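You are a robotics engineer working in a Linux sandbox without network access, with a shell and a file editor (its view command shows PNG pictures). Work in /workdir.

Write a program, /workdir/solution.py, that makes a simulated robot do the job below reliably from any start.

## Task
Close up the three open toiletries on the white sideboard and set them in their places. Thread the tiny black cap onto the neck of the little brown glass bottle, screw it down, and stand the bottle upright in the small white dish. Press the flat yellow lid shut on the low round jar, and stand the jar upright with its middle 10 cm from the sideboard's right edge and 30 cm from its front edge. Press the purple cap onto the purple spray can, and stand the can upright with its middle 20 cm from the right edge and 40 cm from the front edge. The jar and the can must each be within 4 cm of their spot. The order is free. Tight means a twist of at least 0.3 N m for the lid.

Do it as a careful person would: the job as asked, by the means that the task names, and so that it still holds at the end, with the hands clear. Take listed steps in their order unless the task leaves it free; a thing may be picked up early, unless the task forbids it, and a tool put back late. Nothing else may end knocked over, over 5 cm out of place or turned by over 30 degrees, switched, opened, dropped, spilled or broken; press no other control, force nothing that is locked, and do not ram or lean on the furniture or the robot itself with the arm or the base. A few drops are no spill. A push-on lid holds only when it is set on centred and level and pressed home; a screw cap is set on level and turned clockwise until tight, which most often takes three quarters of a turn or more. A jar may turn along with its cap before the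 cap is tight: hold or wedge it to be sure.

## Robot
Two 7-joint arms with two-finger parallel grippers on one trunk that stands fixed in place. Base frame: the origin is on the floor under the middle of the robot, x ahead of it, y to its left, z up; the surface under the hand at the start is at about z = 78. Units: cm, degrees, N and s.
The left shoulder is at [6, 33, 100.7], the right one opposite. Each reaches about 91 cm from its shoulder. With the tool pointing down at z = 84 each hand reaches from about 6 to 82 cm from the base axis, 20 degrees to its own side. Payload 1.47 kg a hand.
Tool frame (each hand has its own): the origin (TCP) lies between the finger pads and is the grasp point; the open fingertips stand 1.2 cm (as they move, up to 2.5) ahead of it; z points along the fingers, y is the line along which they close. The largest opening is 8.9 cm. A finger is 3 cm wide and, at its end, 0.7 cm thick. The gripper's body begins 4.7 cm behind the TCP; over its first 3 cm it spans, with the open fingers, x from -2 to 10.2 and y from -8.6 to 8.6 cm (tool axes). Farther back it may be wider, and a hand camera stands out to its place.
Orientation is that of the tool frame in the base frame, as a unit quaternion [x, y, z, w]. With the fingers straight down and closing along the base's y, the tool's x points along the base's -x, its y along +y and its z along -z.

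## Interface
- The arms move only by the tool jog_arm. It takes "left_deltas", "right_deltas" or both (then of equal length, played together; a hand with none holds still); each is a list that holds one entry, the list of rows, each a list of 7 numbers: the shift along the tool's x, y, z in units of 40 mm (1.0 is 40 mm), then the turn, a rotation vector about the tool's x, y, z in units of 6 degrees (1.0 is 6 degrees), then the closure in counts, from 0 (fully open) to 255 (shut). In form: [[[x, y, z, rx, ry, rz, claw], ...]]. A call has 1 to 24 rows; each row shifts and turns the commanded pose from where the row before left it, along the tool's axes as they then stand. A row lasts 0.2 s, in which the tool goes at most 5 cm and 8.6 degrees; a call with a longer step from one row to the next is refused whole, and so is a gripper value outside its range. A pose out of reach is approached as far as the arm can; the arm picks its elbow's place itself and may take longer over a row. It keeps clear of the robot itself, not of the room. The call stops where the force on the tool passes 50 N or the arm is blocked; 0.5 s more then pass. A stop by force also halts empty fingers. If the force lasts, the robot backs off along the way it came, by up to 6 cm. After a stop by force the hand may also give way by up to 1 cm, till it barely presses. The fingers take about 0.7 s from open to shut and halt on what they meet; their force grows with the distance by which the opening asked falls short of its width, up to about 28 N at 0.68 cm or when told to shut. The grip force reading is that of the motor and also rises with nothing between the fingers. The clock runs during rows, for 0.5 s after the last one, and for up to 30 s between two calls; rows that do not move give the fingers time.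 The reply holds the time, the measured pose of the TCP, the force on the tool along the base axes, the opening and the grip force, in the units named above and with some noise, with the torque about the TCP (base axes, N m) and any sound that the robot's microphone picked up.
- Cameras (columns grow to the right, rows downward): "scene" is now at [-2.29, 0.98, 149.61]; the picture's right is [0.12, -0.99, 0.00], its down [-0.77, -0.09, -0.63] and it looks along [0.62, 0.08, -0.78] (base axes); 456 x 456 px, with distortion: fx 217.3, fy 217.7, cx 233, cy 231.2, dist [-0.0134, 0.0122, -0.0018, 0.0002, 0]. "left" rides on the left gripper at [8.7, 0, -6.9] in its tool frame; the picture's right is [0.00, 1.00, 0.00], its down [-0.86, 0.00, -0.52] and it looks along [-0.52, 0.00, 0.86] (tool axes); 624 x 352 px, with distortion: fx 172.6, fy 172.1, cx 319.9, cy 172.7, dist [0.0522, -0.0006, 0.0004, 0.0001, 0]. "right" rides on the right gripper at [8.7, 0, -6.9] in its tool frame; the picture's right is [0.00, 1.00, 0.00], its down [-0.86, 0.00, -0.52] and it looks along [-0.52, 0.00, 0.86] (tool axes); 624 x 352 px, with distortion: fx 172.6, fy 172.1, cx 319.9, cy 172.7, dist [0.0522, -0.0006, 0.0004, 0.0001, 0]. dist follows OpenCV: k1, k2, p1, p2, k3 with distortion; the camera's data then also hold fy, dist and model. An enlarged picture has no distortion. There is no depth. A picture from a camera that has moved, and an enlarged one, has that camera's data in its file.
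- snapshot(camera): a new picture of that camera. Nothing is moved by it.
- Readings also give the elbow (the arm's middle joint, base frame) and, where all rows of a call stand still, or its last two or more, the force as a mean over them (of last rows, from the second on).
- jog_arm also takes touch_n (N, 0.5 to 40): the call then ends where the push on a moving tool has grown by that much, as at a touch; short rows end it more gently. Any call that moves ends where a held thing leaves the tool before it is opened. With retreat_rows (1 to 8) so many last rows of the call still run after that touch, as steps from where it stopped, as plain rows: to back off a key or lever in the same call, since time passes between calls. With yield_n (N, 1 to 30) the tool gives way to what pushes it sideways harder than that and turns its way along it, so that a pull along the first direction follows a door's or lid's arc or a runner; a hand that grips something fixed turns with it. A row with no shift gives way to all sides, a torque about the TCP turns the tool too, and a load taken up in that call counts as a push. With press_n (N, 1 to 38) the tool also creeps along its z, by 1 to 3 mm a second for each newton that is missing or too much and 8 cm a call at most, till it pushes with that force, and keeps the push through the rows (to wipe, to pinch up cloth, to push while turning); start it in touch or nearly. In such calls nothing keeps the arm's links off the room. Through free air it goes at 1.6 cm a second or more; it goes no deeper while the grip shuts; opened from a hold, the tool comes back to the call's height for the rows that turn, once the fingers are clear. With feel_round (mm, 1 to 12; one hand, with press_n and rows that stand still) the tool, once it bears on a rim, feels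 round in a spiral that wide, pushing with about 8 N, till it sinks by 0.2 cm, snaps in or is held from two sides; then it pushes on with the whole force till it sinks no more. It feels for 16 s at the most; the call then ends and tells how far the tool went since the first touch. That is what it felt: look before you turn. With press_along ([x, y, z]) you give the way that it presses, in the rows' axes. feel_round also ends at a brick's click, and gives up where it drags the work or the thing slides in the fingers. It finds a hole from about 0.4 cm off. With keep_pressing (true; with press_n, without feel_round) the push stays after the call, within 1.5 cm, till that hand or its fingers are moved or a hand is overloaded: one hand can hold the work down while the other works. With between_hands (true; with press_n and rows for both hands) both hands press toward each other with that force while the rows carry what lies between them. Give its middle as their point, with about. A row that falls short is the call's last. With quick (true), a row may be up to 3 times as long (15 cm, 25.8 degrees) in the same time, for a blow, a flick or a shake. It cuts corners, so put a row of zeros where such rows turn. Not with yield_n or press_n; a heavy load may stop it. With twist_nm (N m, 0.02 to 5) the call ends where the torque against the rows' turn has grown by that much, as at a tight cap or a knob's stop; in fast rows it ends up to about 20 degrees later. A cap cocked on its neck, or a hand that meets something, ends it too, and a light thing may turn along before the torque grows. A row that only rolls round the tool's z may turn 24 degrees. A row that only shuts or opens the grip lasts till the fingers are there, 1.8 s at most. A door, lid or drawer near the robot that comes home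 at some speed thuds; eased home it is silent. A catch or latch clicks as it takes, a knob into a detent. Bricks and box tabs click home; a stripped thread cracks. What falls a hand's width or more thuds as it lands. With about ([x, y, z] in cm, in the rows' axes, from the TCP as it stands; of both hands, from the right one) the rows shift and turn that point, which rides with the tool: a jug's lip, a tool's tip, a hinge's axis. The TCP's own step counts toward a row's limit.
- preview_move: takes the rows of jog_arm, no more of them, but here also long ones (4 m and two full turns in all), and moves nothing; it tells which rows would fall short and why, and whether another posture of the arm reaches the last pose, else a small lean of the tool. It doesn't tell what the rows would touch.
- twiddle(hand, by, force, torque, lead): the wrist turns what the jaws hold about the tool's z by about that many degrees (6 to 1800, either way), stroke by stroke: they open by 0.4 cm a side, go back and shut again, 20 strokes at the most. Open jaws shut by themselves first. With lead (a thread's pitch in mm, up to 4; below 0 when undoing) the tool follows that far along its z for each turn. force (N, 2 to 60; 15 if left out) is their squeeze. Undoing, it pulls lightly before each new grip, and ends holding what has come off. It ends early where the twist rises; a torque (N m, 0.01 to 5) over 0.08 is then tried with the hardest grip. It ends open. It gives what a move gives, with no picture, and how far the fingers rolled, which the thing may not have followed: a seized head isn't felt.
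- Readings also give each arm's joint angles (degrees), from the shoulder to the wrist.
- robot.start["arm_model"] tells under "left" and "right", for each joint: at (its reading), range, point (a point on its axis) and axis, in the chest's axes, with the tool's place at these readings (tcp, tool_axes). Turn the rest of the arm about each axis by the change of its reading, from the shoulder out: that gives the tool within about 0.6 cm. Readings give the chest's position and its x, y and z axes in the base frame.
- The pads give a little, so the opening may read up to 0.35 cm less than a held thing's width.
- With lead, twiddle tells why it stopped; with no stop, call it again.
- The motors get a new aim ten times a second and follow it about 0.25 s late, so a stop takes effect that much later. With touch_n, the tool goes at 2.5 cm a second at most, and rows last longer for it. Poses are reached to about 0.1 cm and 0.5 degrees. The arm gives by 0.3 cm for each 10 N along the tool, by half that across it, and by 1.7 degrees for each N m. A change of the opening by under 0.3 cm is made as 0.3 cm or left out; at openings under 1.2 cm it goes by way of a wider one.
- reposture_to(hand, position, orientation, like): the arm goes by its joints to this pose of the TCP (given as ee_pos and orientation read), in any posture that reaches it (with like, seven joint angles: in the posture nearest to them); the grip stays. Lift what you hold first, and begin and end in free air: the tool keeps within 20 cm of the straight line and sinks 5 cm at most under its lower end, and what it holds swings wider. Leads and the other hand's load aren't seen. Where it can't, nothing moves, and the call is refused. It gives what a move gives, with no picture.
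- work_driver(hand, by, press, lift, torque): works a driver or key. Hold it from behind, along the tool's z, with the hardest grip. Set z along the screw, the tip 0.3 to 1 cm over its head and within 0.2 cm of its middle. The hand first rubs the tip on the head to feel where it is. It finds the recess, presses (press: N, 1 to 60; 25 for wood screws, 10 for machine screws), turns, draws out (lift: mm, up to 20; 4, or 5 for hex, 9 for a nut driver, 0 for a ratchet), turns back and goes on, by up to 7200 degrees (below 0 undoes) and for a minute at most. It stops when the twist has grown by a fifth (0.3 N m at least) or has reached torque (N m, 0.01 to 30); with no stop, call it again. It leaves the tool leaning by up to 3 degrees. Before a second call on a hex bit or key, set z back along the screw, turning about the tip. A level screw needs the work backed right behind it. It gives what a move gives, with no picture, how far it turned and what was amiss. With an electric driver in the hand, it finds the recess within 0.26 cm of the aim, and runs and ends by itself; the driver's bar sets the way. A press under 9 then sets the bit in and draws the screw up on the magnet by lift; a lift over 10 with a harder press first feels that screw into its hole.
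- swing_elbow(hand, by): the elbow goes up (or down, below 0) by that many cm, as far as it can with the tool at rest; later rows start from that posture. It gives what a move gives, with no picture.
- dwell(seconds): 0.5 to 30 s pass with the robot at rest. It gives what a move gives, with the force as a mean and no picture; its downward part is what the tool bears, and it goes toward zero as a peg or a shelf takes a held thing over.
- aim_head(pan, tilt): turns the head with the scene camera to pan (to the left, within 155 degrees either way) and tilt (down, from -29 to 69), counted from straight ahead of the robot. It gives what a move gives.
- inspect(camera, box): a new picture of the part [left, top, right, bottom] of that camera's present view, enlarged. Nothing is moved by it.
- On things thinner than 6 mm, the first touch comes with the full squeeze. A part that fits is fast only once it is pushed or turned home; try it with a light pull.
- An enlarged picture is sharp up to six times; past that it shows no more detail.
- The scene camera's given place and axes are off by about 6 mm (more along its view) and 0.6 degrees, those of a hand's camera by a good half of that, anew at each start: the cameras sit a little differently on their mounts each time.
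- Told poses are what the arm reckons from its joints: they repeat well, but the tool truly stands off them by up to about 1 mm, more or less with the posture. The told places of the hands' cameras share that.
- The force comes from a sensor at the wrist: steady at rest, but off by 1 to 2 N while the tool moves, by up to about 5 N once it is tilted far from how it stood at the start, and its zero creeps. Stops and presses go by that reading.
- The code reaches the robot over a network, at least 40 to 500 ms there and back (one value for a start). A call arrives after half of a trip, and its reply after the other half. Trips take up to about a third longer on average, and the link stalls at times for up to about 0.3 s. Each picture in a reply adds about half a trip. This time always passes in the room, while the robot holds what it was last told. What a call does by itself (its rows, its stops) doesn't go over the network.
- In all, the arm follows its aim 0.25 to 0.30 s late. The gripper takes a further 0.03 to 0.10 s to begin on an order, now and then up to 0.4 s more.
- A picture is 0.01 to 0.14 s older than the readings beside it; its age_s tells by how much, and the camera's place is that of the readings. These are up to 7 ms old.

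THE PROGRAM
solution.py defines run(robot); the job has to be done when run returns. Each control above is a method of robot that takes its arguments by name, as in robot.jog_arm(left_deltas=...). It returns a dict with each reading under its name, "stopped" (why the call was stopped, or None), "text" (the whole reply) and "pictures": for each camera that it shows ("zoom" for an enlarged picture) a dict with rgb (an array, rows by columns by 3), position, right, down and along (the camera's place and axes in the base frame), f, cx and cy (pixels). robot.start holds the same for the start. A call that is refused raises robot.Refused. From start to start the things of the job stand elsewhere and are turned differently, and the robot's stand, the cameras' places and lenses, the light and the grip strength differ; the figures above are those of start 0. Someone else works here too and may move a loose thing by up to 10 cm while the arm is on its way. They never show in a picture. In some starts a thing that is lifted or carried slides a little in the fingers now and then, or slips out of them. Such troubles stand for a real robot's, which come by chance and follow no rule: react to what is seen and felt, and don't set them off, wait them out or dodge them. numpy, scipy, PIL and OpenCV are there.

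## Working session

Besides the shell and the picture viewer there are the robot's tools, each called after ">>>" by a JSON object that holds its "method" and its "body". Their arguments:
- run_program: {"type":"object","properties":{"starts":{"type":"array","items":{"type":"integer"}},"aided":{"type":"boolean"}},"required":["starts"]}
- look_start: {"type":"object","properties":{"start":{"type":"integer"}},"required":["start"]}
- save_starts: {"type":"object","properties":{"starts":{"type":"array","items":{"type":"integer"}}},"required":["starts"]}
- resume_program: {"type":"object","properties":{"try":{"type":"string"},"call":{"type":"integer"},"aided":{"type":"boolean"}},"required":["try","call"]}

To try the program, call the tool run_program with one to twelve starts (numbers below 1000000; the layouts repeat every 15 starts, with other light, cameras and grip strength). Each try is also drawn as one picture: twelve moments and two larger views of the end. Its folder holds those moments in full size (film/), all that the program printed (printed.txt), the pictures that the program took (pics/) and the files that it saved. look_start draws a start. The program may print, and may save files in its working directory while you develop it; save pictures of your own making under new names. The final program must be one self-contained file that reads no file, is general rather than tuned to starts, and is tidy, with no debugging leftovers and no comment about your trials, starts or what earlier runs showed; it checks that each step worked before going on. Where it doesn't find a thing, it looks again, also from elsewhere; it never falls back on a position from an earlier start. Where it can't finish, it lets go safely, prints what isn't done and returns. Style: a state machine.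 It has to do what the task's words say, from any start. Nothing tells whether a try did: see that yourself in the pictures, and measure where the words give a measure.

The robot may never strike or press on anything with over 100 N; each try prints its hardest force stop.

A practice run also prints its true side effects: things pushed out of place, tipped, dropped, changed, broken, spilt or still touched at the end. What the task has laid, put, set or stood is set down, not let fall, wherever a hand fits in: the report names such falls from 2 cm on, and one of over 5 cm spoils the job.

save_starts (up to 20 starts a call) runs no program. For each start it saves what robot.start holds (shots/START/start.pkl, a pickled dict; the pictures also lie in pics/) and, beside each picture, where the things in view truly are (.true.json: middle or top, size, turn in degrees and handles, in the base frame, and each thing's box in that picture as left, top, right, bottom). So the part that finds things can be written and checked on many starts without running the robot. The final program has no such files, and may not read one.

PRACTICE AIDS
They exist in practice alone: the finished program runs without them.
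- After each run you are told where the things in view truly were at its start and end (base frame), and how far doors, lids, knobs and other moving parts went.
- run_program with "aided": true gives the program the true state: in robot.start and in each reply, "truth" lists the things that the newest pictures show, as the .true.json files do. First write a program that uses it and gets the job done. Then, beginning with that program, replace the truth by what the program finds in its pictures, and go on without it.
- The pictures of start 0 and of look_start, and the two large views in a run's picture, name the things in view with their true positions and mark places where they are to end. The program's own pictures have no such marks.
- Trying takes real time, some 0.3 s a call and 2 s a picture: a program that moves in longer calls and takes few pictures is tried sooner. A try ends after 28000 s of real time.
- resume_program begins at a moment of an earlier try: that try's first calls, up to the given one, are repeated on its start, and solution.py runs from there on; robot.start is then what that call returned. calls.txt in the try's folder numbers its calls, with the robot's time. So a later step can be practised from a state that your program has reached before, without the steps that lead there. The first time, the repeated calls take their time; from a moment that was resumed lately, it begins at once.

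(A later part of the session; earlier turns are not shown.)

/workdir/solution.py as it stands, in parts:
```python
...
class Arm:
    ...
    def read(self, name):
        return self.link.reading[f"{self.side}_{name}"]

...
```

>>> {"method": "run_program", "body": {"starts": [120000,121006,122012,123018,124024,125030,126036,127042]}}

```text
start 120000: the program ran to its end; ended at 543 s after 311 calls; force stops 0; side effects: none; picture: runs/067_start120000/film.png
truly, at the start (base frame, cm): oil dropper bottle middle [59.1, 6.8, 82.0], turned 58.0 degrees; trinket dish middle [89.4, 16.0, 79.2], turned -151.0 degrees; body butter jar middle [59.4, -11.3, 80.5], turned 25.0 degrees; white sideboard top top [68.0, 45.0, 78.0], turned -90.0 degrees; hair spray can middle [46.3, 27.9, 85.7], turned 94.0 degrees; lid middle [46.0, -10.0, 78.5], turned -90.0 degrees; lid middle [47.0, 5.0, 78.9], turned -90.0 degrees; lid middle [46.0, 20.0, 80.1], turned -90.0 degrees
truly, at the end (base frame, cm): oil dropper bottle middle [89.6, 15.9, 82.8], turned 63.0 degrees; trinket dish middle [89.4, 16.0, 79.2], turned -151.0 degrees; body butter jar middle [64.4, -20.0, 80.5], turned 15.0 degrees; white sideboard top top [68.0, 45.0, 78.0], turned -90.0 degrees; hair spray can middle [74.4, -10.3, 85.7], turned 59.0 degrees; tail comb middle [39.5, -57.0, 75.9], turned -82.0 degrees
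truly, parts that move: sideboard right door turns from 0 (shut) to 88 (open) degrees: 0 at the start, 0 to 0 on the way, 0 at the end; sideboard top drawer slides from 0 (shut) to 400 (open) mm: 0 at the start, 0 to 0 on the way, 0 at the end
The can is set down to be taken anew: it slid in the fingers.
All three are closed and stand in their places.

start 121006: the program ran to its end; ended at 567 s after 298 calls; force stops 0; side effects: none; picture: runs/067_start121006/film.png
truly, at the start (base frame, cm): oil dropper bottle middle [73.1, -14.4, 82.0], turned -65.0 degrees; trinket dish middle [77.6, 1.2, 79.2], turned -102.0 degrees; body butter jar middle [65.3, -13.2, 80.5], turned 26.0 degrees; white sideboard top top [73.0, 40.0, 78.0], turned -90.0 degrees; hair spray can middle [46.4, 23.3, 85.7], turned -161.0 degrees; lid middle [51.0, 15.0, 80.1], turned -90.0 degrees; lid middle [52.0, 0.0, 78.9], turned -90.0 degrees; lid middle [51.0, -15.0, 78.5], turned -90.0 degrees
truly, at the end (base frame, cm): oil dropper bottle middle [77.7, 1.2, 82.8], turned -69.0 degrees; trinket dish middle [77.6, 1.2, 79.2], turned -102.0 degrees; body butter jar middle [69.6, -25.1, 80.5], turned 15.0 degrees; white sideboard top top [73.0, 40.0, 78.0], turned -90.0 degrees; hair spray can middle [81.5, -14.9, 85.7], turned 158.0 degrees
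truly, parts that move: sideboard right door turns from 0 (shut) to 88 (open) degrees: 0 at the start, 0 to 0 on the way, 0 at the end; sideboard top drawer slides from 0 (shut) to 400 (open) mm: 0 at the start, 0 to 0 on the way, 0 at the end
All three are closed and stand in their places.

start 122012: the program ran to its end; ended at 474 s after 288 calls; force stops 0; side effects: none; picture: runs/067_start122012/film.png
truly, at the start (base frame, cm): oil dropper bottle middle [47.6, 14.9, 82.0], turned 150.0 degrees; trinket dish middle [71.7, 17.1, 79.2], turned -165.0 degrees; body butter jar middle [54.8, -6.7, 80.5], turned -125.0 degrees; white sideboard top top [63.0, 45.0, 78.0], turned -90.0 degrees; hair spray can middle [56.4, 22.6, 85.7], turned 94.0 degrees; lid middle [41.0, 20.0, 80.1], turned -90.0 degrees; lid middle [42.0, 5.0, 78.9], turned -90.0 degrees; lid middle [41.0, -10.0, 78.5], turned -90.0 degrees; hairbrush middle [67.4, 34.0, 79.6], turned 1.0 degrees; hair clump middle [74.6, 34.2, 81.4]
truly, at the end (base frame, cm): oil dropper bottle middle [71.9, 17.0, 82.8], turned 151.0 degrees; trinket dish middle [71.7, 17.1, 79.2], turned -165.0 degrees; body butter jar middle [59.4, -20.0, 80.5], turned -139.0 degrees; white sideboard top top [63.0, 45.0, 78.0], turned -90.0 degrees; hair spray can middle [69.6, -10.3, 85.7], turned 66.0 degrees; tail comb middle [34.5, -57.0, 75.9], turned -82.0 degrees; lid middle [59.4, -20.0, 82.8], turned -110.0 degrees
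truly, parts that move: sideboard right door turns from 0 (shut) to 88 (open) degrees: 0 at the start, 0 to 0 on the way, 0 at the end; sideboard top drawer slides from 0 (shut) to 400 (open) mm: 0 at the start, 0 to 0 on the way, 0 at the end
All three are closed and stand in their places.

start 123018: the program ran to its end; ended at 521 s after 290 calls; force stops 0; side effects: none; picture: runs/067_start123018/film.png
truly, at the start (base frame, cm): oil dropper bottle middle [61.0, 6.1, 82.0], turned -155.0 degrees; trinket dish middle [77.3, -4.3, 79.2], turned 4.0 degrees; body butter jar middle [62.5, -17.6, 80.5], turned -180.0 degrees; white sideboard top top [73.0, 40.0, 78.0], turned -90.0 degrees; hair spray can middle [52.3, 24.2, 85.7], turned 50.0 degrees; lid middle [51.0, 15.0, 80.1], turned -90.0 degrees; lid middle [52.0, 0.0, 78.9], turned -90.0 degrees; lid middle [51.0, -15.0, 78.5], turned -90.0 degrees
truly, at the end (base frame, cm): oil dropper bottle middle [77.3, -4.2, 82.8], turned -163.0 degrees; trinket dish middle [77.3, -4.3, 79.2], turned 4.0 degrees; body butter jar middle [69.6, -24.9, 80.5], turned 172.0 degrees; white sideboard top top [73.0, 40.0, 78.0], turned -90.0 degrees; hair spray can middle [79.7, -14.7, 85.7], turned 13.0 degrees
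truly, parts that move: sideboard right door turns from 0 (shut) to 88 (open) degrees: 0 at the start, 0 to 0 on the way, 0 at the end; sideboard top drawer slides from 0 (shut) to 400 (open) mm: 0 at the start, 0 to 0 on the way, 0 at the end
All three are closed and stand in their places.

start 124024: the program ran to its end; ended at 761 s after 395 calls; force stops 0; side effects: none; picture: runs/067_start124024/film.png
truly, at the start (base frame, cm): oil dropper bottle middle [28.9, 3.3, 82.0], turned -70.0 degrees; trinket dish middle [80.7, 10.0, 79.2], turned 115.0 degrees; body butter jar middle [48.2, -7.9, 80.5], turned 93.0 degrees; white sideboard top top [58.0, 45.0, 78.0], turned -90.0 degrees; hair spray can middle [48.2, 13.5, 85.7], turned -55.0 degrees; lid middle [36.0, 20.0, 80.1], turned -90.0 degrees; lid middle [37.0, 5.0, 78.9], turned -90.0 degrees; lid middle [36.0, -10.0, 78.5], turned -90.0 degrees
truly, at the end (base frame, cm): oil dropper bottle middle [80.9, 9.8, 82.8], turned -76.0 degrees; trinket dish middle [80.7, 10.0, 79.2], turned 115.0 degrees; body butter jar middle [54.4, -20.0, 80.5], turned 77.0 degrees; white sideboard top top [58.0, 45.0, 78.0], turned -90.0 degrees; hair spray can middle [64.3, -9.9, 85.7], turned -84.0 degrees; lid middle [54.4, -20.0, 82.8], turned -112.0 degrees; tail comb middle [29.5, -57.0, 75.9], turned -82.0 degrees
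truly, parts that move: sideboard right door turns from 0 (shut) to 88 (open) degrees: 0 at the start, 0 to 0 on the way, 0 at the end; sideboard top drawer slides from 0 (shut) to 400 (open) mm: 0 at the start, 0 to 0 on the way, 0 at the end; sideboard middle drawer slides from 0 (shut) to 400 (open) mm: 0 at the start, 0 to 0 on the way, 0 at the end
CARRY: the purple cap left the fingers
The purple cap has toppled.
The purple cap has toppled.
The can is set down to be taken anew: it slid in the fingers.
All three are closed and stand in their places.

start 125030: the program ran to its end; ended at 494 s after 293 calls; force stops 0; side effects: none; picture: runs/067_start125030/film.png
truly, at the start (base frame, cm): oil dropper bottle middle [59.6, 20.3, 82.0], turned 152.0 degrees; trinket dish middle [73.0, 17.8, 79.2], turned 7.0 degrees; body butter jar middle [47.2, -12.9, 80.5], turned -19.0 degrees; white sideboard top top [58.0, 45.0, 78.0], turned -90.0 degrees; hair spray can middle [43.9, 10.1, 85.7], turned 106.0 degrees; lid middle [36.0, 20.0, 80.1], turned -90.0 degrees; lid middle [36.0, -10.0, 78.5], turned -90.0 degrees; lid middle [37.0, 5.0, 78.9], turned -90.0 degrees; hairbrush middle [62.4, 34.0, 79.6], turned 1.0 degrees; hair clump middle [69.6, 34.2, 81.4]
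truly, at the end (base frame, cm): oil dropper bottle middle [73.0, 17.8, 82.8], turned 153.0 degrees; trinket dish middle [73.0, 17.8, 79.2], turned 7.0 degrees; body butter jar middle [54.7, -20.1, 80.5], turned -29.0 degrees; white sideboard top top [58.0, 45.0, 78.0], turned -90.0 degrees; hair spray can middle [64.7, -10.0, 85.7], turned 78.0 degrees; lid middle [54.7, -20.1, 82.8], turned -97.0 degrees; tail comb middle [29.5, -57.0, 75.9], turned -82.0 degrees
truly, parts that move: sideboard right door turns from 0 (shut) to 88 (open) degrees: 0 at the start, 0 to 0 on the way, 0 at the end; sideboard top drawer slides from 0 (shut) to 400 (open) mm: 0 at the start, 0 to 0 on the way, 0 at the end
All three are closed and stand in their places.

start 126036: the program ran to its end; ended at 532 s after 287 calls; force stops 0; side effects: none; picture: runs/067_start126036/film.png
truly, at the start (base frame, cm): oil dropper bottle middle [58.0, 11.1, 82.0], turned -149.0 degrees; trinket dish middle [81.4, 5.9, 79.2], turned -159.0 degrees; body butter jar middle [58.7, -7.8, 80.5], turned -33.0 degrees; white sideboard top top [68.0, 45.0, 78.0], turned -90.0 degrees; hair spray can middle [53.9, 23.4, 85.7], turned -25.0 degrees; lid middle [46.0, 20.0, 80.1], turned -90.0 degrees; lid middle [47.0, 5.0, 78.9], turned -90.0 degrees; lid middle [46.0, -10.0, 78.5], turned -90.0 degrees
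truly, at the end (base frame, cm): oil dropper bottle middle [81.6, 5.7, 82.8], turned -157.0 degrees; trinket dish middle [81.4, 5.9, 79.2], turned -159.0 degrees; body butter jar middle [64.5, -19.9, 80.5], turned -46.0 degrees; white sideboard top top [68.0, 45.0, 78.0], turned -90.0 degrees; hair spray can middle [74.8, -9.9, 85.7], turned -56.0 degrees; tail comb middle [39.5, -57.0, 75.9], turned -82.0 degrees
truly, parts that move: sideboard right door turns from 0 (shut) to 88 (open) degrees: 0 at the start, 0 to 0 on the way, 0 at the end; sideboard top drawer slides from 0 (shut) to 400 (open) mm: 0 at the start, 0 to 0 on the way, 0 at the end
All three are closed and stand in their places.

start 127042: the program ran to its end; ended at 498 s after 295 calls; force stops 0; side effects: none; picture: runs/067_start127042/film.png
truly, at the start (base frame, cm): oil dropper bottle middle [56.7, 3.5, 82.0], turned -157.0 degrees; trinket dish middle [86.7, -2.1, 79.2], turned 2.0 degrees; body butter jar middle [57.0, -14.0, 80.5], turned -150.0 degrees; white sideboard top top [68.0, 40.0, 78.0], turned -90.0 degrees; hair spray can middle [69.3, 12.7, 85.7], turned -3.0 degrees; lid middle [46.0, 15.0, 80.1], turned -90.0 degrees; lid middle [47.0, 0.0, 78.9], turned -90.0 degrees; lid middle [46.0, -15.0, 78.5], turned -90.0 degrees
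truly, at the end (base frame, cm): oil dropper bottle middle [86.9, -2.1, 82.8], turned 169.0 degrees; trinket dish middle [86.7, -2.1, 79.2], turned 2.0 degrees; body butter jar middle [64.5, -25.2, 80.5], turned -162.0 degrees; white sideboard top top [68.0, 40.0, 78.0], turned -90.0 degrees; hair spray can middle [74.4, -15.1, 85.7], turned -24.0 degrees; lid middle [64.5, -25.2, 82.8], turned -106.0 degrees; tail comb middle [39.5, -62.0, 75.9], turned -82.0 degrees
truly, parts that move: sideboard right door turns from 0 (shut) to 88 (open) degrees: 0 at the start, 0 to 0 on the way, 0 at the end; sideboard top drawer slides from 0 (shut) to 400 (open) mm: 0 at the start, 0 to 0 on the way, 0 at the end
All three are closed and stand in their places.
```

>>> {"method": "run_program", "body": {"starts": [128048,129054,130060,131066,132072,133078,134084]}}

```text
start 128048: the program ran to its end; ended at 572 s after 287 calls; force stops 0; side effects: none; picture: runs/068_start128048/film.png
truly, at the start (base frame, cm): oil dropper bottle middle [64.1, 10.3, 82.0], turned 26.0 degrees; trinket dish middle [77.2, 16.9, 79.2], turned -20.0 degrees; body butter jar middle [58.8, -6.8, 80.5], turned 60.0 degrees; white sideboard top top [68.0, 45.0, 78.0], turned -90.0 degrees; hair spray can middle [55.8, 16.6, 85.7], turned 164.0 degrees; lid middle [46.0, 20.0, 80.1], turned -90.0 degrees; lid middle [46.0, -10.0, 78.5], turned -90.0 degrees; lid middle [47.0, 5.0, 78.9], turned -90.0 degrees
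truly, at the end (base frame, cm): oil dropper bottle middle [77.2, 16.9, 82.8], turned 29.0 degrees; trinket dish middle [77.2, 16.9, 79.2], turned -20.0 degrees; body butter jar middle [64.7, -20.0, 80.5], turned 46.0 degrees; white sideboard top top [68.0, 45.0, 78.0], turned -90.0 degrees; hair spray can middle [74.7, -10.0, 85.7], turned 138.0 degrees; tail comb middle [39.5, -57.0, 75.9], turned -82.0 degrees
truly, parts that move: sideboard right door turns from 0 (shut) to 88 (open) degrees: 0 at the start, 0 to 0 on the way, 0 at the end; sideboard top drawer slides from 0 (shut) to 400 (open) mm: 0 at the start, 0 to 0 on the way, 0 at the end
All three are closed and stand in their places.

start 129054: the program ran to its end; ended at 461 s after 286 calls; force stops 0; side effects: none; picture: runs/068_start129054/film.png
truly, at the start (base frame, cm): oil dropper bottle middle [62.6, -11.6, 82.0], turned 81.0 degrees; trinket dish middle [75.8, 14.8, 79.2], turned -86.0 degrees; body butter jar middle [51.4, -12.6, 80.5], turned -97.0 degrees; white sideboard top top [63.0, 45.0, 78.0], turned -90.0 degrees; hair spray can middle [47.9, 4.4, 85.7], turned -146.0 degrees; lid middle [41.0, 20.0, 80.1], turned -90.0 degrees; lid middle [42.0, 5.0, 78.9], turned -90.0 degrees; lid middle [41.0, -10.0, 78.5], turned -90.0 degrees
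truly, at the end (base frame, cm): oil dropper bottle middle [76.4, 14.7, 82.8], turned 67.0 degrees; trinket dish middle [75.8, 14.8, 79.2], turned -86.0 degrees; body butter jar middle [59.9, -19.6, 80.5], turned -89.0 degrees; white sideboard top top [63.0, 45.0, 78.0], turned -90.0 degrees; hair spray can middle [69.8, -10.0, 85.7], turned -168.0 degrees; tail comb middle [34.5, -57.0, 75.9], turned -82.0 degrees; lid middle [59.9, -19.6, 82.8], turned -77.0 degrees
truly, parts that move: sideboard right door turns from 0 (shut) to 88 (open) degrees: 0 at the start, 0 to 0 on the way, 0 at the end; sideboard top drawer slides from 0 (shut) to 400 (open) mm: 0 at the start, 0 to 0 on the way, 0 at the end
All three are closed and stand in their places.

start 130060: the program ran to its end; ended at 486 s after 294 calls; force stops 0; side effects: none; picture: runs/068_start130060/film.png
truly, at the start (base frame, cm): oil dropper bottle middle [52.8, -11.6, 82.0], turned -91.0 degrees; trinket dish middle [80.9, -14.1, 79.2], turned 164.0 degrees; body butter jar middle [48.4, -22.4, 80.5], turned -103.0 degrees; white sideboard top top [58.0, 35.0, 78.0], turned -90.0 degrees; hair spray can middle [41.4, 24.4, 85.7], turned 50.0 degrees; lid middle [36.0, 10.0, 80.1], turned -90.0 degrees; lid middle [36.0, -20.0, 78.5], turned -90.0 degrees; lid middle [37.0, -5.0, 78.9], turned -90.0 degrees; hairbrush middle [62.4, 24.0, 79.6], turned 1.0 degrees
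truly, at the end (base frame, cm): oil dropper bottle middle [81.0, -14.1, 82.8], turned -101.0 degrees; trinket dish middle [80.9, -14.1, 79.2], turned 164.0 degrees; body butter jar middle [54.6, -30.0, 80.5], turned -114.0 degrees; white sideboard top top [58.0, 35.0, 78.0], turned -90.0 degrees; hair spray can middle [64.9, -20.1, 85.7], turned 4.0 degrees; lid middle [54.6, -30.0, 82.8], turned -110.0 degrees; lid middle [64.9, -20.1, 92.4], turned -113.0 degrees; hairbrush middle [61.3, 38.6, 79.6], turned 9.0 degrees
truly, parts that move: sideboard right door turns from 0 (shut) to 88 (open) degrees: 0 at the start, 0 to 0 on the way, 0 at the end; sideboard top drawer slides from 0 (shut) to 400 (open) mm: 0 at the start, 0 to 0 on the way, 0 at the end
All three are closed and stand in their places.

start 131066: the program ran to its end; ended at 670 s after 352 calls; force stops 0; side effects: none; picture: runs/068_start131066/film.png
truly, at the start (base frame, cm): oil dropper bottle middle [56.9, -22.3, 82.0], turned 148.0 degrees; trinket dish middle [82.3, -12.1, 79.2], turned -22.0 degrees; body butter jar middle [47.4, -17.1, 80.5], turned -107.0 degrees; white sideboard top top [58.0, 35.0, 78.0], turned -90.0 degrees; hair spray can middle [45.7, 16.3, 85.7], turned -168.0 degrees; lid middle [36.0, 10.0, 80.1], turned -90.0 degrees; lid middle [37.0, -5.0, 78.9], turned -90.0 degrees; tail comb middle [29.5, -67.0, 75.9], turned -82.0 degrees; toothbrush middle [35.5, -81.0, 76.5], turned -86.0 degrees; lid middle [36.0, -20.0, 78.5], turned -90.0 degrees; hairbrush middle [62.4, 24.0, 79.6], turned 1.0 degrees; hair clump middle [69.6, 24.2, 81.4]; comb middle [28.0, -92.0, 75.9], turned -96.0 degrees
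truly, at the end (base frame, cm): oil dropper bottle middle [82.5, -12.1, 82.8], turned 123.0 degrees; trinket dish middle [82.3, -12.1, 79.2], turned -22.0 degrees; body butter jar middle [54.6, -30.1, 80.5], turned 146.0 degrees; white sideboard top top [58.0, 35.0, 78.0], turned -90.0 degrees; hair spray can middle [64.8, -20.1, 85.7], turned 153.0 degrees; lid middle [54.6, -30.1, 82.8], turned 160.0 degrees; lid middle [64.8, -20.1, 92.4], turned -73.0 degrees; hairbrush middle [61.3, 38.6, 79.6], turned 9.0 degrees
truly, parts that move: sideboard right door turns from 0 (shut) to 88 (open) degrees: 0 at the start, 0 to 0 on the way, 0 at the end; sideboard top drawer slides from 0 (shut) to 400 (open) mm: 0 at the start, 0 to 0 on the way, 0 at the end
SET_LID_ON: the purple cap did not meet the can
All three are closed and stand in their places.

start 132072: the program ran to its end; ended at 601 s after 285 calls; force stops 0; side effects: none; picture: runs/068_start132072/film.png
truly, at the start (base frame, cm): oil dropper bottle middle [29.7, 1.4, 82.0], turned -19.0 degrees; trinket dish middle [84.3, 20.9, 79.2], turned -145.0 degrees; body butter jar middle [47.5, -12.6, 80.5], turned -135.0 degrees; white sideboard top top [58.0, 45.0, 78.0], turned -90.0 degrees; hair spray can middle [39.3, -1.2, 85.7], turned 42.0 degrees; lid middle [36.0, -10.0, 78.5], turned -90.0 degrees; lid middle [36.0, 20.0, 80.1], turned -90.0 degrees; lid middle [37.0, 5.0, 78.9], turned -90.0 degrees
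truly, at the end (base frame, cm): oil dropper bottle middle [84.6, 20.9, 82.8], turned -39.0 degrees; trinket dish middle [84.3, 20.9, 79.2], turned -145.0 degrees; body butter jar middle [54.8, -19.8, 80.5], turned -145.0 degrees; white sideboard top top [58.0, 45.0, 78.0], turned -90.0 degrees; hair spray can middle [64.7, -9.8, 85.7], turned 20.0 degrees; lid middle [54.8, -19.8, 82.8], turned -112.0 degrees; tail comb middle [29.5, -57.0, 75.9], turned -82.0 degrees
truly, parts that move: sideboard top drawer slides from 0 (shut) to 400 (open) mm: 0 at the start, 0 to 0 on the way, 0 at the end; sideboard right door turns from 0 (shut) to 88 (open) degrees: 0 at the start, 0 to 0 on the way, 0 at the end
All three are closed and stand in their places.

start 133078: the program ran to its end; ended at 483 s after 289 calls; force stops 0; side effects: none; picture: runs/068_start133078/film.png
truly, at the start (base frame, cm): oil dropper bottle middle [59.0, -2.7, 82.0], turned -79.0 degrees; trinket dish middle [74.7, 8.9, 79.2], turned 140.0 degrees; body butter jar middle [56.0, -13.3, 80.5], turned -47.0 degrees; white sideboard top top [63.0, 40.0, 78.0], turned -90.0 degrees; hair spray can middle [62.5, 21.6, 85.7], turned 88.0 degrees; lid middle [41.0, 15.0, 80.1], turned -90.0 degrees; lid middle [41.0, -15.0, 78.5], turned -90.0 degrees; lid middle [42.0, 0.0, 78.9], turned -90.0 degrees
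truly, at the end (base frame, cm): oil dropper bottle middle [75.0, 8.9, 82.8], turned -63.0 degrees; trinket dish middle [74.7, 8.9, 79.2], turned 140.0 degrees; body butter jar middle [59.7, -24.9, 80.5], turned -60.0 degrees; white sideboard top top [63.0, 40.0, 78.0], turned -90.0 degrees; hair spray can middle [70.0, -14.8, 85.7], turned 60.0 degrees; lid middle [59.7, -24.9, 82.8], turned -109.0 degrees; tail comb middle [34.5, -62.0, 75.9], turned -82.0 degrees
truly, parts that move: sideboard right door turns from 0 (shut) to 88 (open) degrees: 0 at the start, 0 to 0 on the way, 0 at the end; sideboard top drawer slides from 0 (shut) to 400 (open) mm: 0 at the start, 0 to 0 on the way, 0 at the end
All three are closed and stand in their places.

start 134084: the program ran to its end; ended at 500 s after 289 calls; force stops 0; side effects: none; picture: runs/068_start134084/film.png
truly, at the start (base frame, cm): oil dropper bottle middle [66.9, -5.6, 82.0], turned -27.0 degrees; trinket dish middle [79.0, 21.6, 79.2], turned -59.0 degrees; body butter jar middle [56.9, -12.0, 80.5], turned -13.0 degrees; white sideboard top top [68.0, 45.0, 78.0], turned -90.0 degrees; hair spray can middle [66.8, 11.0, 85.7], turned -148.0 degrees; lid middle [46.0, 20.0, 80.1], turned -90.0 degrees; lid middle [47.0, 5.0, 78.9], turned -90.0 degrees; lid middle [46.0, -10.0, 78.5], turned -90.0 degrees
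truly, at the end (base frame, cm): oil dropper bottle middle [79.0, 21.6, 82.8], turned 9.0 degrees; trinket dish middle [79.0, 21.6, 79.2], turned -59.0 degrees; body butter jar middle [64.4, -20.1, 80.5], turned 7.0 degrees; white sideboard top top [68.0, 45.0, 78.0], turned -90.0 degrees; hair spray can middle [74.4, -10.0, 85.7], turned -166.0 degrees; tail comb middle [39.5, -57.0, 75.9], turned -82.0 degrees
truly, parts that move: sideboard right door turns from 0 (shut) to 88 (open) degrees: 0 at the start, 0 to 0 on the way, 0 at the end; sideboard top drawer slides from 0 (shut) to 400 (open) mm: 0 at the start, 0 to 0 on the way, 0 at the end
All three are closed and stand in their places.
```

View /workdir/runs/067_start124024/film.png

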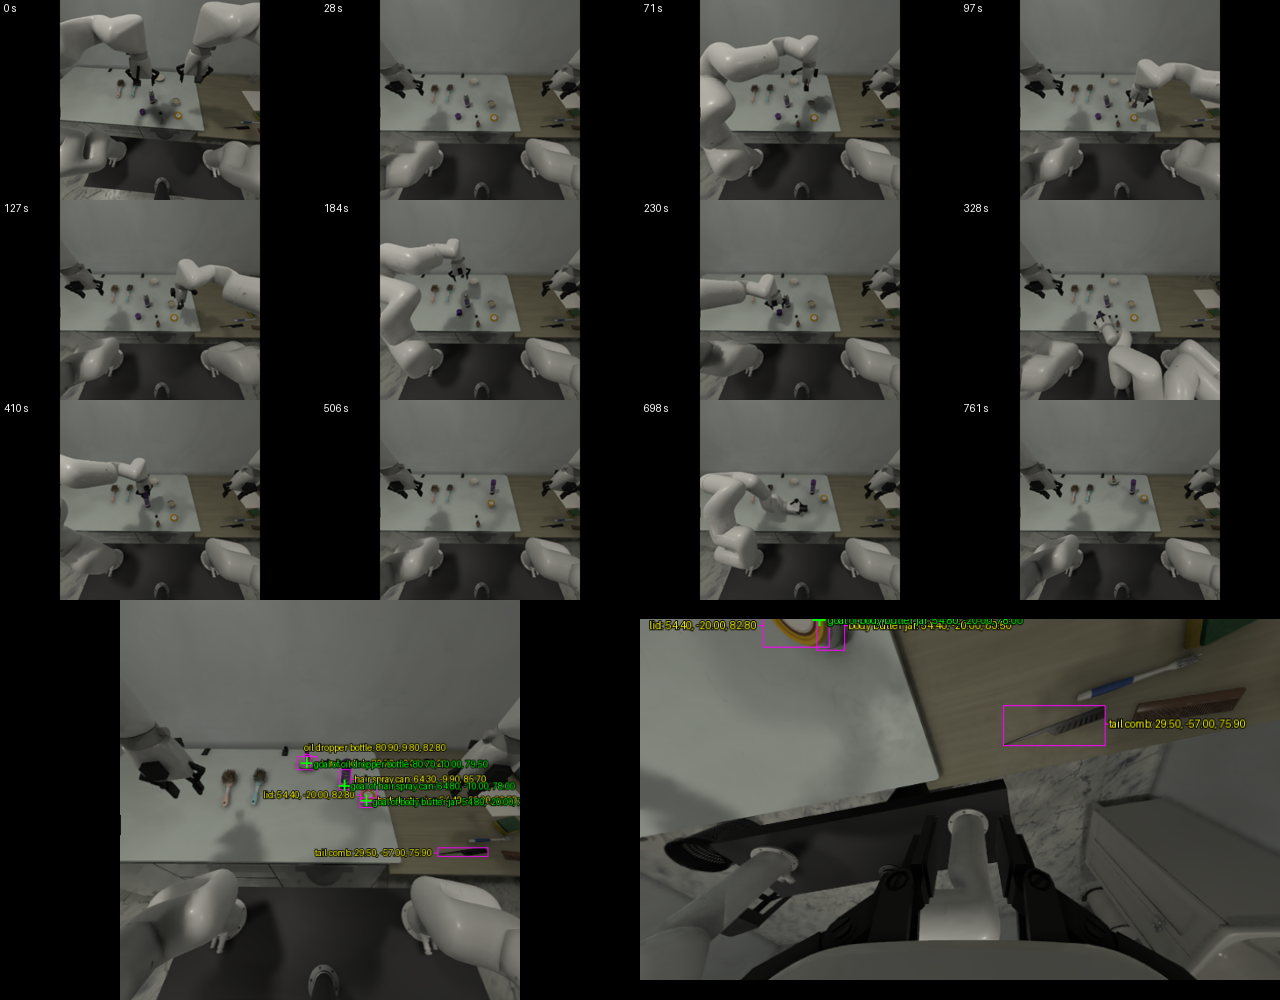

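```bash
cd /workdir; cmp solution.py dev/sol_v3.py && echo same; wc -l solution.py; python -c "import ast;ast.parse(open('solution.py').read());print('ok')"; grep -nE "truth|open\(|pickle|imwrite|\.save\(|np\.load|DEBUG" solution.py | head; ls runs/068_start131066; cat runs/068_start131066/printed.txt; for d in runs/067_* runs/068_*; do echo "== $d"; cat $d/printed.txt; done
```

```text
same
1760 solution.py
ok
calls.txt
film
film.png
pics
printed.txt
solution.py
SET_LID_ON: the purple cap did not meet the can
All three are closed and stand in their places.
== runs/067_start120000
The can is set down to be taken anew: it slid in the fingers.
All three are closed and stand in their places.
== runs/067_start121006
All three are closed and stand in their places.
== runs/067_start122012
All three are closed and stand in their places.
== runs/067_start123018
All three are closed and stand in their places.
== runs/067_start124024
CARRY: the purple cap left the fingers
The purple cap has toppled.
The purple cap has toppled.
The can is set down to be taken anew: it slid in the fingers.
All three are closed and stand in their places.
== runs/067_start125030
All three are closed and stand in their places.
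== runs/067_start126036
All three are closed and stand in their places.
== runs/067_start127042
All three are closed and stand in their places.
== runs/068_start128048
All three are closed and stand in their places.
== runs/068_start129054
All three are closed and stand in their places.
== runs/068_start130060
All three are closed and stand in their places.
== runs/068_start131066
SET_LID_ON: the purple cap did not meet the can
All three are closed and stand in their places.
== runs/068_start132072
All three are closed and stand in their places.
== runs/068_start133078
All three are closed and stand in their places.
== runs/068_start134084
All three are closed and stand in their places.
```

```bash
cd /workdir; grep -n "did not meet" solution.py; head -c 9000 runs/068_start131066/calls.txt; ls runs/068_start131066/pics | head -80
```

```text
1585:            raise Trouble(f"the {step.thing.name} did not meet the {container.name}")
1 1.2 s aim_head
2 1.5 s snapshot
3 7.3 s jog_arm
4 8.4 s jog_arm
5 10.3 s reposture_to
6 15.9 s jog_arm
7 18.0 s jog_arm
8 18.3 s inspect
9 29.6 s jog_arm
10 35.3 s jog_arm
11 38.9 s jog_arm
12 39.2 s inspect
13 41.8 s jog_arm
14 42.1 s inspect
15 44.1 s jog_arm
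16 45.8 s jog_arm
17 46.1 s inspect
18 51.5 s jog_arm
19 51.7 s inspect
20 54.3 s jog_arm
21 54.6 s inspect
22 56.7 s jog_arm
23 58.3 s jog_arm
24 58.5 s inspect
25 63.8 s jog_arm
26 64.0 s inspect
27 66.8 s jog_arm
28 67.1 s inspect
29 69.1 s jog_arm
30 70.9 s jog_arm
31 71.1 s inspect
32 76.5 s jog_arm
33 79.2 s reposture_to
34 80.2 s jog_arm
35 85.0 s jog_arm
36 85.3 s inspect
37 88.7 s jog_arm
38 89.0 s inspect
39 91.2 s jog_arm
40 92.8 s jog_arm
41 93.0 s inspect
42 98.9 s jog_arm
43 99.9 s jog_arm
44 100.1 s inspect
45 103.2 s jog_arm
46 103.4 s inspect
47 105.6 s jog_arm
48 107.2 s jog_arm
49 107.5 s inspect
50 113.4 s jog_arm
51 114.4 s jog_arm
52 114.6 s inspect
53 117.9 s jog_arm
54 118.2 s inspect
55 120.4 s jog_arm
56 122.0 s jog_arm
57 122.2 s inspect
58 127.2 s jog_arm
59 127.5 s inspect
60 127.9 s inspect
61 139.2 s jog_arm
62 143.0 s jog_arm
63 143.3 s inspect
64 145.1 s jog_arm
65 145.3 s inspect
66 147.3 s jog_arm
67 147.6 s preview_move
68 151.0 s jog_arm
69 152.9 s jog_arm
70 154.5 s jog_arm
71 154.7 s inspect
72 155.9 s jog_arm
73 156.9 s jog_arm
74 157.2 s inspect
75 161.8 s jog_arm
76 165.0 s jog_arm
77 165.2 s inspect
78 165.7 s inspect
79 166.2 s inspect
80 167.6 s jog_arm
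81 168.6 s jog_arm
82 169.6 s jog_arm
83 171.4 s jog_arm
84 177.0 s jog_arm
85 179.4 s jog_arm
86 180.4 s jog_arm
87 183.2 s jog_arm
88 183.4 s inspect
89 186.2 s jog_arm
90 188.8 s jog_arm
91 189.1 s inspect
92 193.8 s jog_arm
93 194.1 s inspect
94 198.7 s jog_arm
95 200.0 s jog_arm
96 201.3 s jog_arm
97 201.6 s inspect
98 205.8 s jog_arm
99 206.1 s inspect
100 207.7 s jog_arm
101 213.3 s jog_arm
102 214.9 s jog_arm
103 215.1 s inspect
104 219.1 s jog_arm
105 219.4 s inspect
106 223.3 s jog_arm
107 223.6 s inspect
108 227.5 s jog_arm
109 227.8 s inspect
110 232.4 s jog_arm
111 238.0 s jog_arm
112 242.2 s jog_arm
113 243.4 s jog_arm
114 245.5 s reposture_to
115 246.7 s jog_arm
116 246.9 s inspect
117 251.1 s jog_arm
118 251.4 s inspect
119 255.3 s jog_arm
120 255.6 s inspect
121 259.5 s jog_arm
122 259.8 s inspect
123 262.0 s jog_arm
124 265.4 s jog_arm
125 265.7 s inspect
126 267.5 s jog_arm
127 267.8 s inspect
128 268.9 s jog_arm
129 269.9 s jog_arm
130 270.2 s preview_move
131 273.6 s jog_arm
132 275.5 s jog_arm
133 277.1 s jog_arm
134 277.4 s inspect
135 279.0 s jog_arm
136 280.4 s jog_arm
137 280.7 s inspect
138 285.2 s jog_arm
139 288.4 s jog_arm
140 288.7 s inspect
141 289.2 s inspect
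142 289.7 s inspect
143 291.1 s jog_arm
144 292.1 s jog_arm
145 293.1 s jog_arm
146 294.9 s jog_arm
147 300.5 s jog_arm
148 302.2 s jog_arm
149 305.8 s jog_arm
150 307.4 s jog_arm
151 309.0 s jog_arm
152 309.3 s inspect
153 312.1 s jog_arm
154 314.0 s reposture_to
155 314.3 s inspect
156 316.1 s jog_arm
157 320.9 s jog_arm
158 321.1 s inspect
159 322.4 s jog_arm
160 322.6 s inspect
161 323.8 s jog_arm
162 324.8 s jog_arm
163 325.1 s preview_move
164 329.5 s jog_arm
165 331.4 s jog_arm
166 333.0 s jog_arm
167 333.3 s inspect
168 339.1 s jog_arm
169 340.3 s jog_arm
170 345.9 s jog_arm
171 347.1 s jog_arm
172 347.3 s inspect
173 351.3 s jog_arm
174 352.5 s jog_arm
175 354.1 s jog_arm
176 354.3 s inspect
177 357.7 s jog_arm
178 358.0 s inspect
179 359.7 s jog_arm
180 362.3 s jog_arm
181 362.5 s inspect
182 364.5 s jog_arm
183 364.8 s inspect
184 366.0 s jog_arm
185 367.0 s jog_arm
186 367.3 s preview_move
187 369.7 s jog_arm
188 371.7 s jog_arm
189 373.3 s jog_arm
190 373.6 s inspect
191 375.2 s jog_arm
192 376.6 s jog_arm
193 376.9 s inspect
194 378.9 s jog_arm
195 380.4 s jog_arm
196 380.7 s inspect
197 381.2 s inspect
198 381.7 s inspect
199 383.3 s jog_arm
200 384.3 s jog_arm
201 385.3 s jog_arm
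202 387.1 s jog_arm
203 389.9 s jog_arm
204 394.0 s jog_arm
205 395.2 s jog_arm
206 396.4 s jog_arm
207 396.6 s inspect
208 400.3 s jog_arm
209 400.6 s inspect
210 402.1 s jog_arm
211 405.7 s jog_arm
212 406.0 s inspect
213 408.4 s jog_arm
214 408.6 s inspect
215 409.8 s jog_arm
216 410.8 s jog_arm
217 411.1 s preview_move
218 414.5 s jog_arm
219 416.4 s jog_arm
220 418.2 s jog_arm
221 418.4 s inspect
222 421.9 s jog_arm
223 425.1 s jog_arm
224 425.3 s inspect
225 429.1 s jog_arm
226 430.3 s jog_arm
227 431.5 s jog_arm
228 431.8 s inspect
229 436.4 s jog_arm
230 438.1 s reposture_to
231 438.3 s inspect
232 440.4 s jog_arm
233 445.0 s jog_arm
234 445.2 s inspect
235 447.6 s jog_arm
236 447.9 s inspect
237 449.1 s jog_arm
238 450.1 s jog_arm
239 450.4 s preview_move
240 454.6 s jog_arm
241 456.0 s jog_arm
242 457.6 s jog_arm
243 457.8 s inspect
244 460.7 s jog_arm
245 463.3 s jog_arm
246 463.6 s inspect
247 467.4 s jog_arm
248 468.8 s jog_arm
249 470.2 s jog_arm
250 470.4 s inspect
251 474.7 s jog_arm
252 475.0 s inspect
253 476.5 s jog_arm
254 480.9 s jog_arm
255 481.2 s inspect
256 483.7 s jog_arm
257 484.0 s inspect
258 485.2 s jog_arm
259 485.4 s preview_move
260 488.2 s jog_arm
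261 489.7 s jog_arm
262 491.3 s jog_arm
263 491.5 s inspect
264 495.3 s jog_arm
265 498.9 s jog_arm
266 499.2 s inspect
267 500.6 s jog_arm
268 500.8 s inspect
269 502.2 s jog_arm
270 505.5 s reposture_to
271 506.9 s jog_arm
272 507.2 s inspect
273 509.2 s jog_arm
274 509.5 s inspect
275 510.7 s jog_arm
276 511.7 s jog_arm
277 515.7 s jog_arm
278 517.6 s jog_arm
279 520.4 s jog_arm
280 520.7 s inspect
281 521.9 s jog_arm
282 523.1 s jog_arm
283 524.1 s jog_arm
284 525.9 s jog_arm
285 528.7 s jog_arm
286 546.7 s jog_arm
287 547.7 s jog_arm
288 548.7 s jog_arm
289 550.9 s jog_arm
290 552.5 s jog_arm
291 554.7 s jog_arm
292 555.9 s jog_arm
293 556.9 s jog_arm
294 560.5 s jog_arm
295 561.7 s jog_arm
296 563.9 s jog_arm
297 565.1 s jog_arm
298 566.1 s jog_arm
299 569.7 s jog_arm
300 570.9 s jog_arm
301 573.1 s jog_arm
302 574.3 s jog_arm
303 575.3 s jog_arm
304 578.9 s jog_arm
305 580.1 s jog_arm
306 582.3 s jog_arm
307 583.5 s jog_arm
308 584.5 s jog_arm
309 588.1 s jog_arm
310 589.3 s jog_arm
311 591.5 s jog_arm
312 593.1 s jog_arm
313 594.1 s jog_arm
314 597.2 s jog_arm
315 598.4 s jog_arm
316 599.8 s jog_arm
317 601.1 s jog_arm
318 605.3 s jog_arm
319 607.3 s reposture_to
320 608.7 s jog_arm
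321 610.2 s jog_arm
322 615.9 s jog_arm
323 617.9 s jog_arm
324 619.7 s reposture_to
325 620.0 s inspect
326 621.8 s jog_arm
327 625.9 s jog_arm
328 626.2 s inspect
329 628.6 s jog_arm
330 628.9 s inspect
331 630.2 s jog_arm
332 631.2 s jog_arm
333 631.5 s preview_move
334 635.9 s jog_arm
335 637.3 s jog_arm
336 639.9 s jog_arm
337 640.2 s inspect
338 645.4 s jog_arm
339 650.4 s jog_arm
340 650.7 s inspect
341 651.1 s inspect
342 652.5 s jog_arm
343 652.7 s inspect
344 653.2 s inspect
345 654.4 s jog_arm
346 659.8 s jog_arm
347 661.2 s jog_arm
348 662.7 s jog_arm
349 663.0 s inspect
350 668.2 s jog_arm
351 669.9 s reposture_to
352 670.1 s inspect
000_left.json
000_left.png
000_right.json
000_right.png
000_scene.json
000_scene.png
002_scene.json
002_scene.png
010_zoom.json
010_zoom.png
016_zoom.json
016_zoom.png
019_zoom.json
019_zoom.png
022_zoom.json
022_zoom.png
025_zoom.json
025_zoom.png
027_zoom.json
027_zoom.png
031_zoom.json
031_zoom.png
034_zoom.json
034_zoom.png
036_zoom.json
036_zoom.png
040_zoom.json
040_zoom.png
047_zoom.json
047_zoom.png
049_zoom.json
049_zoom.png
053_zoom.json
053_zoom.png
057_zoom.json
057_zoom.png
059_zoom.json
059_zoom.png
063_zoom.json
063_zoom.png
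067_zoom.json
067_zoom.png
069_zoom.json
069_zoom.png
073_zoom.json
073_zoom.png
076_zoom.json
076_zoom.png
077_zoom.json
077_zoom.png
081_zoom.json
081_zoom.png
083_zoom.json
083_zoom.png
090_zoom.json
090_zoom.png
094_zoom.json
094_zoom.png
098_zoom.json
098_zoom.png
099_zoom.json
099_zoom.png
100_zoom.json
100_zoom.png
110_zoom.json
110_zoom.png
114_zoom.json
114_zoom.png
116_zoom.json
116_zoom.png
121_zoom.json
121_zoom.png
123_zoom.json
123_zoom.png
128_zoom.json
128_zoom.png
130_zoom.json
130_zoom.png
132_zoom.json
132_zoom.png
```

```bash
cd /workdir; sed -n 1535,1630p solution.py; ls runs/068_start131066/film; ls runs/068_start131066/pics | grep png | tr '\n' ' '
```

```text
            return False
        print(f"The {thing.name} is set down to be taken anew: {reason}.")
        thing.setbacks += 1
        self.step = Step(thing, arm, arm.pose, replace(arm.pose, tilt=arm.held_tilt), np.array([*below, TOP]))
        return True

    def turn_over(self):
        """Gives the thing a quarter turn about its middle, just clear of the sideboard."""
        step, arm, thing = self.step, self.step.arm, self.step.thing
        middle = arm.held_at + thing.shape.height / 2 * UP @ step.put.axes
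        pivot = step.target + (SHAPES[thing.kind].on_its_side().radius + 1.0) * UP
        swing = [replace(step.put, tilt=tilt) for tilt in np.linspace(step.put.tilt, step.turn_to, 7)]
        arm.move(*(pose.bringing(middle, pivot) for pose in swing), step=2.0)
        step.put, arm.held_tilt = swing[-1], step.turn_to
        thing.axis, thing.doubtful = arm.held_axis(), True
        arm.held_at = middle - thing.shape.height / 2 * UP @ step.put.axes
        return State.SET_DOWN

    def set_down(self):
        step, arm, thing = self.step, self.step.arm, self.step.thing
        put = step.put.bringing(arm.held_at, step.target)
        arm.move(put.at_height(arm.pose.pos[2]), step=1.0)
        if not arm.move(put.moved(-2.0 * UP), step=0.25, touch_n=3):
            raise Trouble(f"the {thing.name} met nothing to stand on")
        thing.xy, thing.foot, thing.axis, thing.barred = step.target[:2], step.target[2], arm.held_axis(), ()
        thing.doubtful |= not thing.upright
        arm.open_to(opening_for(thing))
        arm.move(arm.pose.at_height(max(arm.pose.pos[2], put.moved(thing.shape.clear_of).pos[2])))
        self.eyes.sight(arm, thing, 0.9)
        return State.SURVEY

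    def set_lid_on(self):
        """Looks where the container's mouth is, and lowers the lid onto it till it touches."""
        step, arm, container = self.step, self.step.arm, self.step.onto
        if container.name == "bottle":
            view = step.put.bringing(arm.held_at, container.base + (container.shape.height + 3.5) * UP)
            arm.move(arm.pose.at_height(view.pos[2]), view, step=2.0)
            self.eyes.sight(arm, container, 0.9, "neck")
        else:
            self.eyes.sight(arm, container, 2.0)
            self.eyes.sight(arm, container, 0.6)
        nudge = step.put.axes @ self.NUDGES[self.tries[container.name]]
        self.tries[container.name] += 1
        self.link.heard = ""
        planned = step.put
        step.put = home = step.put.bringing(arm.held_at, container.base + SEAT[container.name] * UP + nudge)
        arm.move(home.at_height(arm.pose.pos[2]), step=2.0)
        arm.settle(home.moved((container.shape.height - SEAT[container.name] + 0.8) * UP))
        self.bare_load = arm.load()
        if not arm.move(home.moved(-0.8 * UP), step=0.15, touch_n=3):
            raise Trouble(f"the {step.thing.name} did not meet the {container.name}")
        if container.name != "bottle":
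            return State.PRESS_LID
        if self.lid_height() > 0.8:
            arm.feel_round(8)
        if self.lid_height() > 0.8:
            raise Trouble("the black cap does not go over the neck")
        arm.move(home.at_height(arm.pose.pos[2]))
        arm.held, container.closed, self.turned = None, True, 0.0
        step.put = home.at_height(planned.pos[2])       # new grips are deep even if the cap has slid
        return State.SCREW_CAP

    def lid_height(self):
        """How far the hand is above where it would be with the lid home."""
        return self.step.arm.measured()[0][2] - self.step.put.pos[2]

    def take_off(self, container):
        """Notes that the container is open again, with its lid in the working hand."""
        arm, lid = self.step.arm, self.things[LID_OF[container.name]]
        arm.note_held(lid, arm.pose.pos - (tip_reach(lid.shape.width) + lid.shape.grip) * UP)
        container.closed = lid.lost = False
        container.ajar = self.turned = 0.0

    def press_lid(self):
        arm = self.step.arm
        for force in (15, 19):
            if "snap" not in self.link.heard:
                arm.move(arm.pose.moved(-1.4 * UP), step=0.06, touch_n=force)
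        return State.LEAVE_LID if "snap" in self.link.heard else State.PULL_LID

    def pull_lid(self):
        """No snap was heard.  A lid that is home all the same takes the container's weight when it is lifted."""
        step, arm = self.step, self.step.arm
        arm.move(step.put.moved(1.6 * UP), step=0.25)
        if arm.load() - self.bare_load < 0.8:
            self.take_off(step.onto)
            raise Trouble(f"the {arm.held.name} did not go home")
        arm.move(step.put.moved(-1.5 * UP), step=0.2, touch_n=3)
        return State.LEAVE_LID

    def leave_lid(self):
        step, arm, container = self.step, self.step.arm, self.step.onto
        lid = self.things[LID_OF[container.name]]
        container.closed, container.fast, container.ajar = True, True, 0.0
        arm.open_to(opening_for(lid))
        arm.move(step.put.moved((lid.shape.height + 3.0) * UP), step=2.0)
00_0s.png
01_30s.png
02_64s.png
03_91s.png
04_120s.png
05_156s.png
06_213s.png
07_269s.png
08_339s.png
09_418s.png
10_551s.png
11_670s.png
000_left.png 000_right.png 000_scene.png 002_scene.png 010_zoom.png 016_zoom.png 019_zoom.png 022_zoom.png 025_zoom.png 027_zoom.png 031_zoom.png 034_zoom.png 036_zoom.png 040_zoom.png 047_zoom.png 049_zoom.png 053_zoom.png 057_zoom.png 059_zoom.png 063_zoom.png 067_zoom.png 069_zoom.png 073_zoom.png 076_zoom.png 077_zoom.png 081_zoom.png 083_zoom.png 090_zoom.png 094_zoom.png 098_zoom.png 099_zoom.png 100_zoom.png 110_zoom.png 114_zoom.png 116_zoom.png 121_zoom.png 123_zoom.png 128_zoom.png 130_zoom.png 132_zoom.png 135_zoom.png 143_zoom.png 145_zoom.png 148_zoom.png 150_zoom.png 153_zoom.png 155_zoom.png 163_zoom.png 166_zoom.png 170_zoom.png 171_zoom.png 172_zoom.png 183_zoom.png 186_zoom.png 190_zoom.png 192_zoom.png 199_zoom.png 205_zoom.png 209_zoom.png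 212_zoom.png 215_zoom.png 217_zoom.png 224_zoom.png 228_zoom.png 231_zoom.png 232_zoom.png 233_zoom.png 242_zoom.png 245_zoom.png 248_zoom.png 250_zoom.png 258_zoom.png 261_zoom.png 265_zoom.png 268_zoom.png 272_zoom.png 274_zoom.png 281_zoom.png 284_zoom.png 289_zoom.png 291_zoom.png 294_zoom.png 296_zoom.png 302_zoom.png 306_zoom.png 308_zoom.png 312_zoom.png 314_zoom.png 320_zoom.png 369_zoom.png 372_zoom.png 374_zoom.png 381_zoom.png 385_zoom.png 386_zoom.png 388_zoom.png 389_zoom.png 394_zoom.png 397_zoom.png 
```

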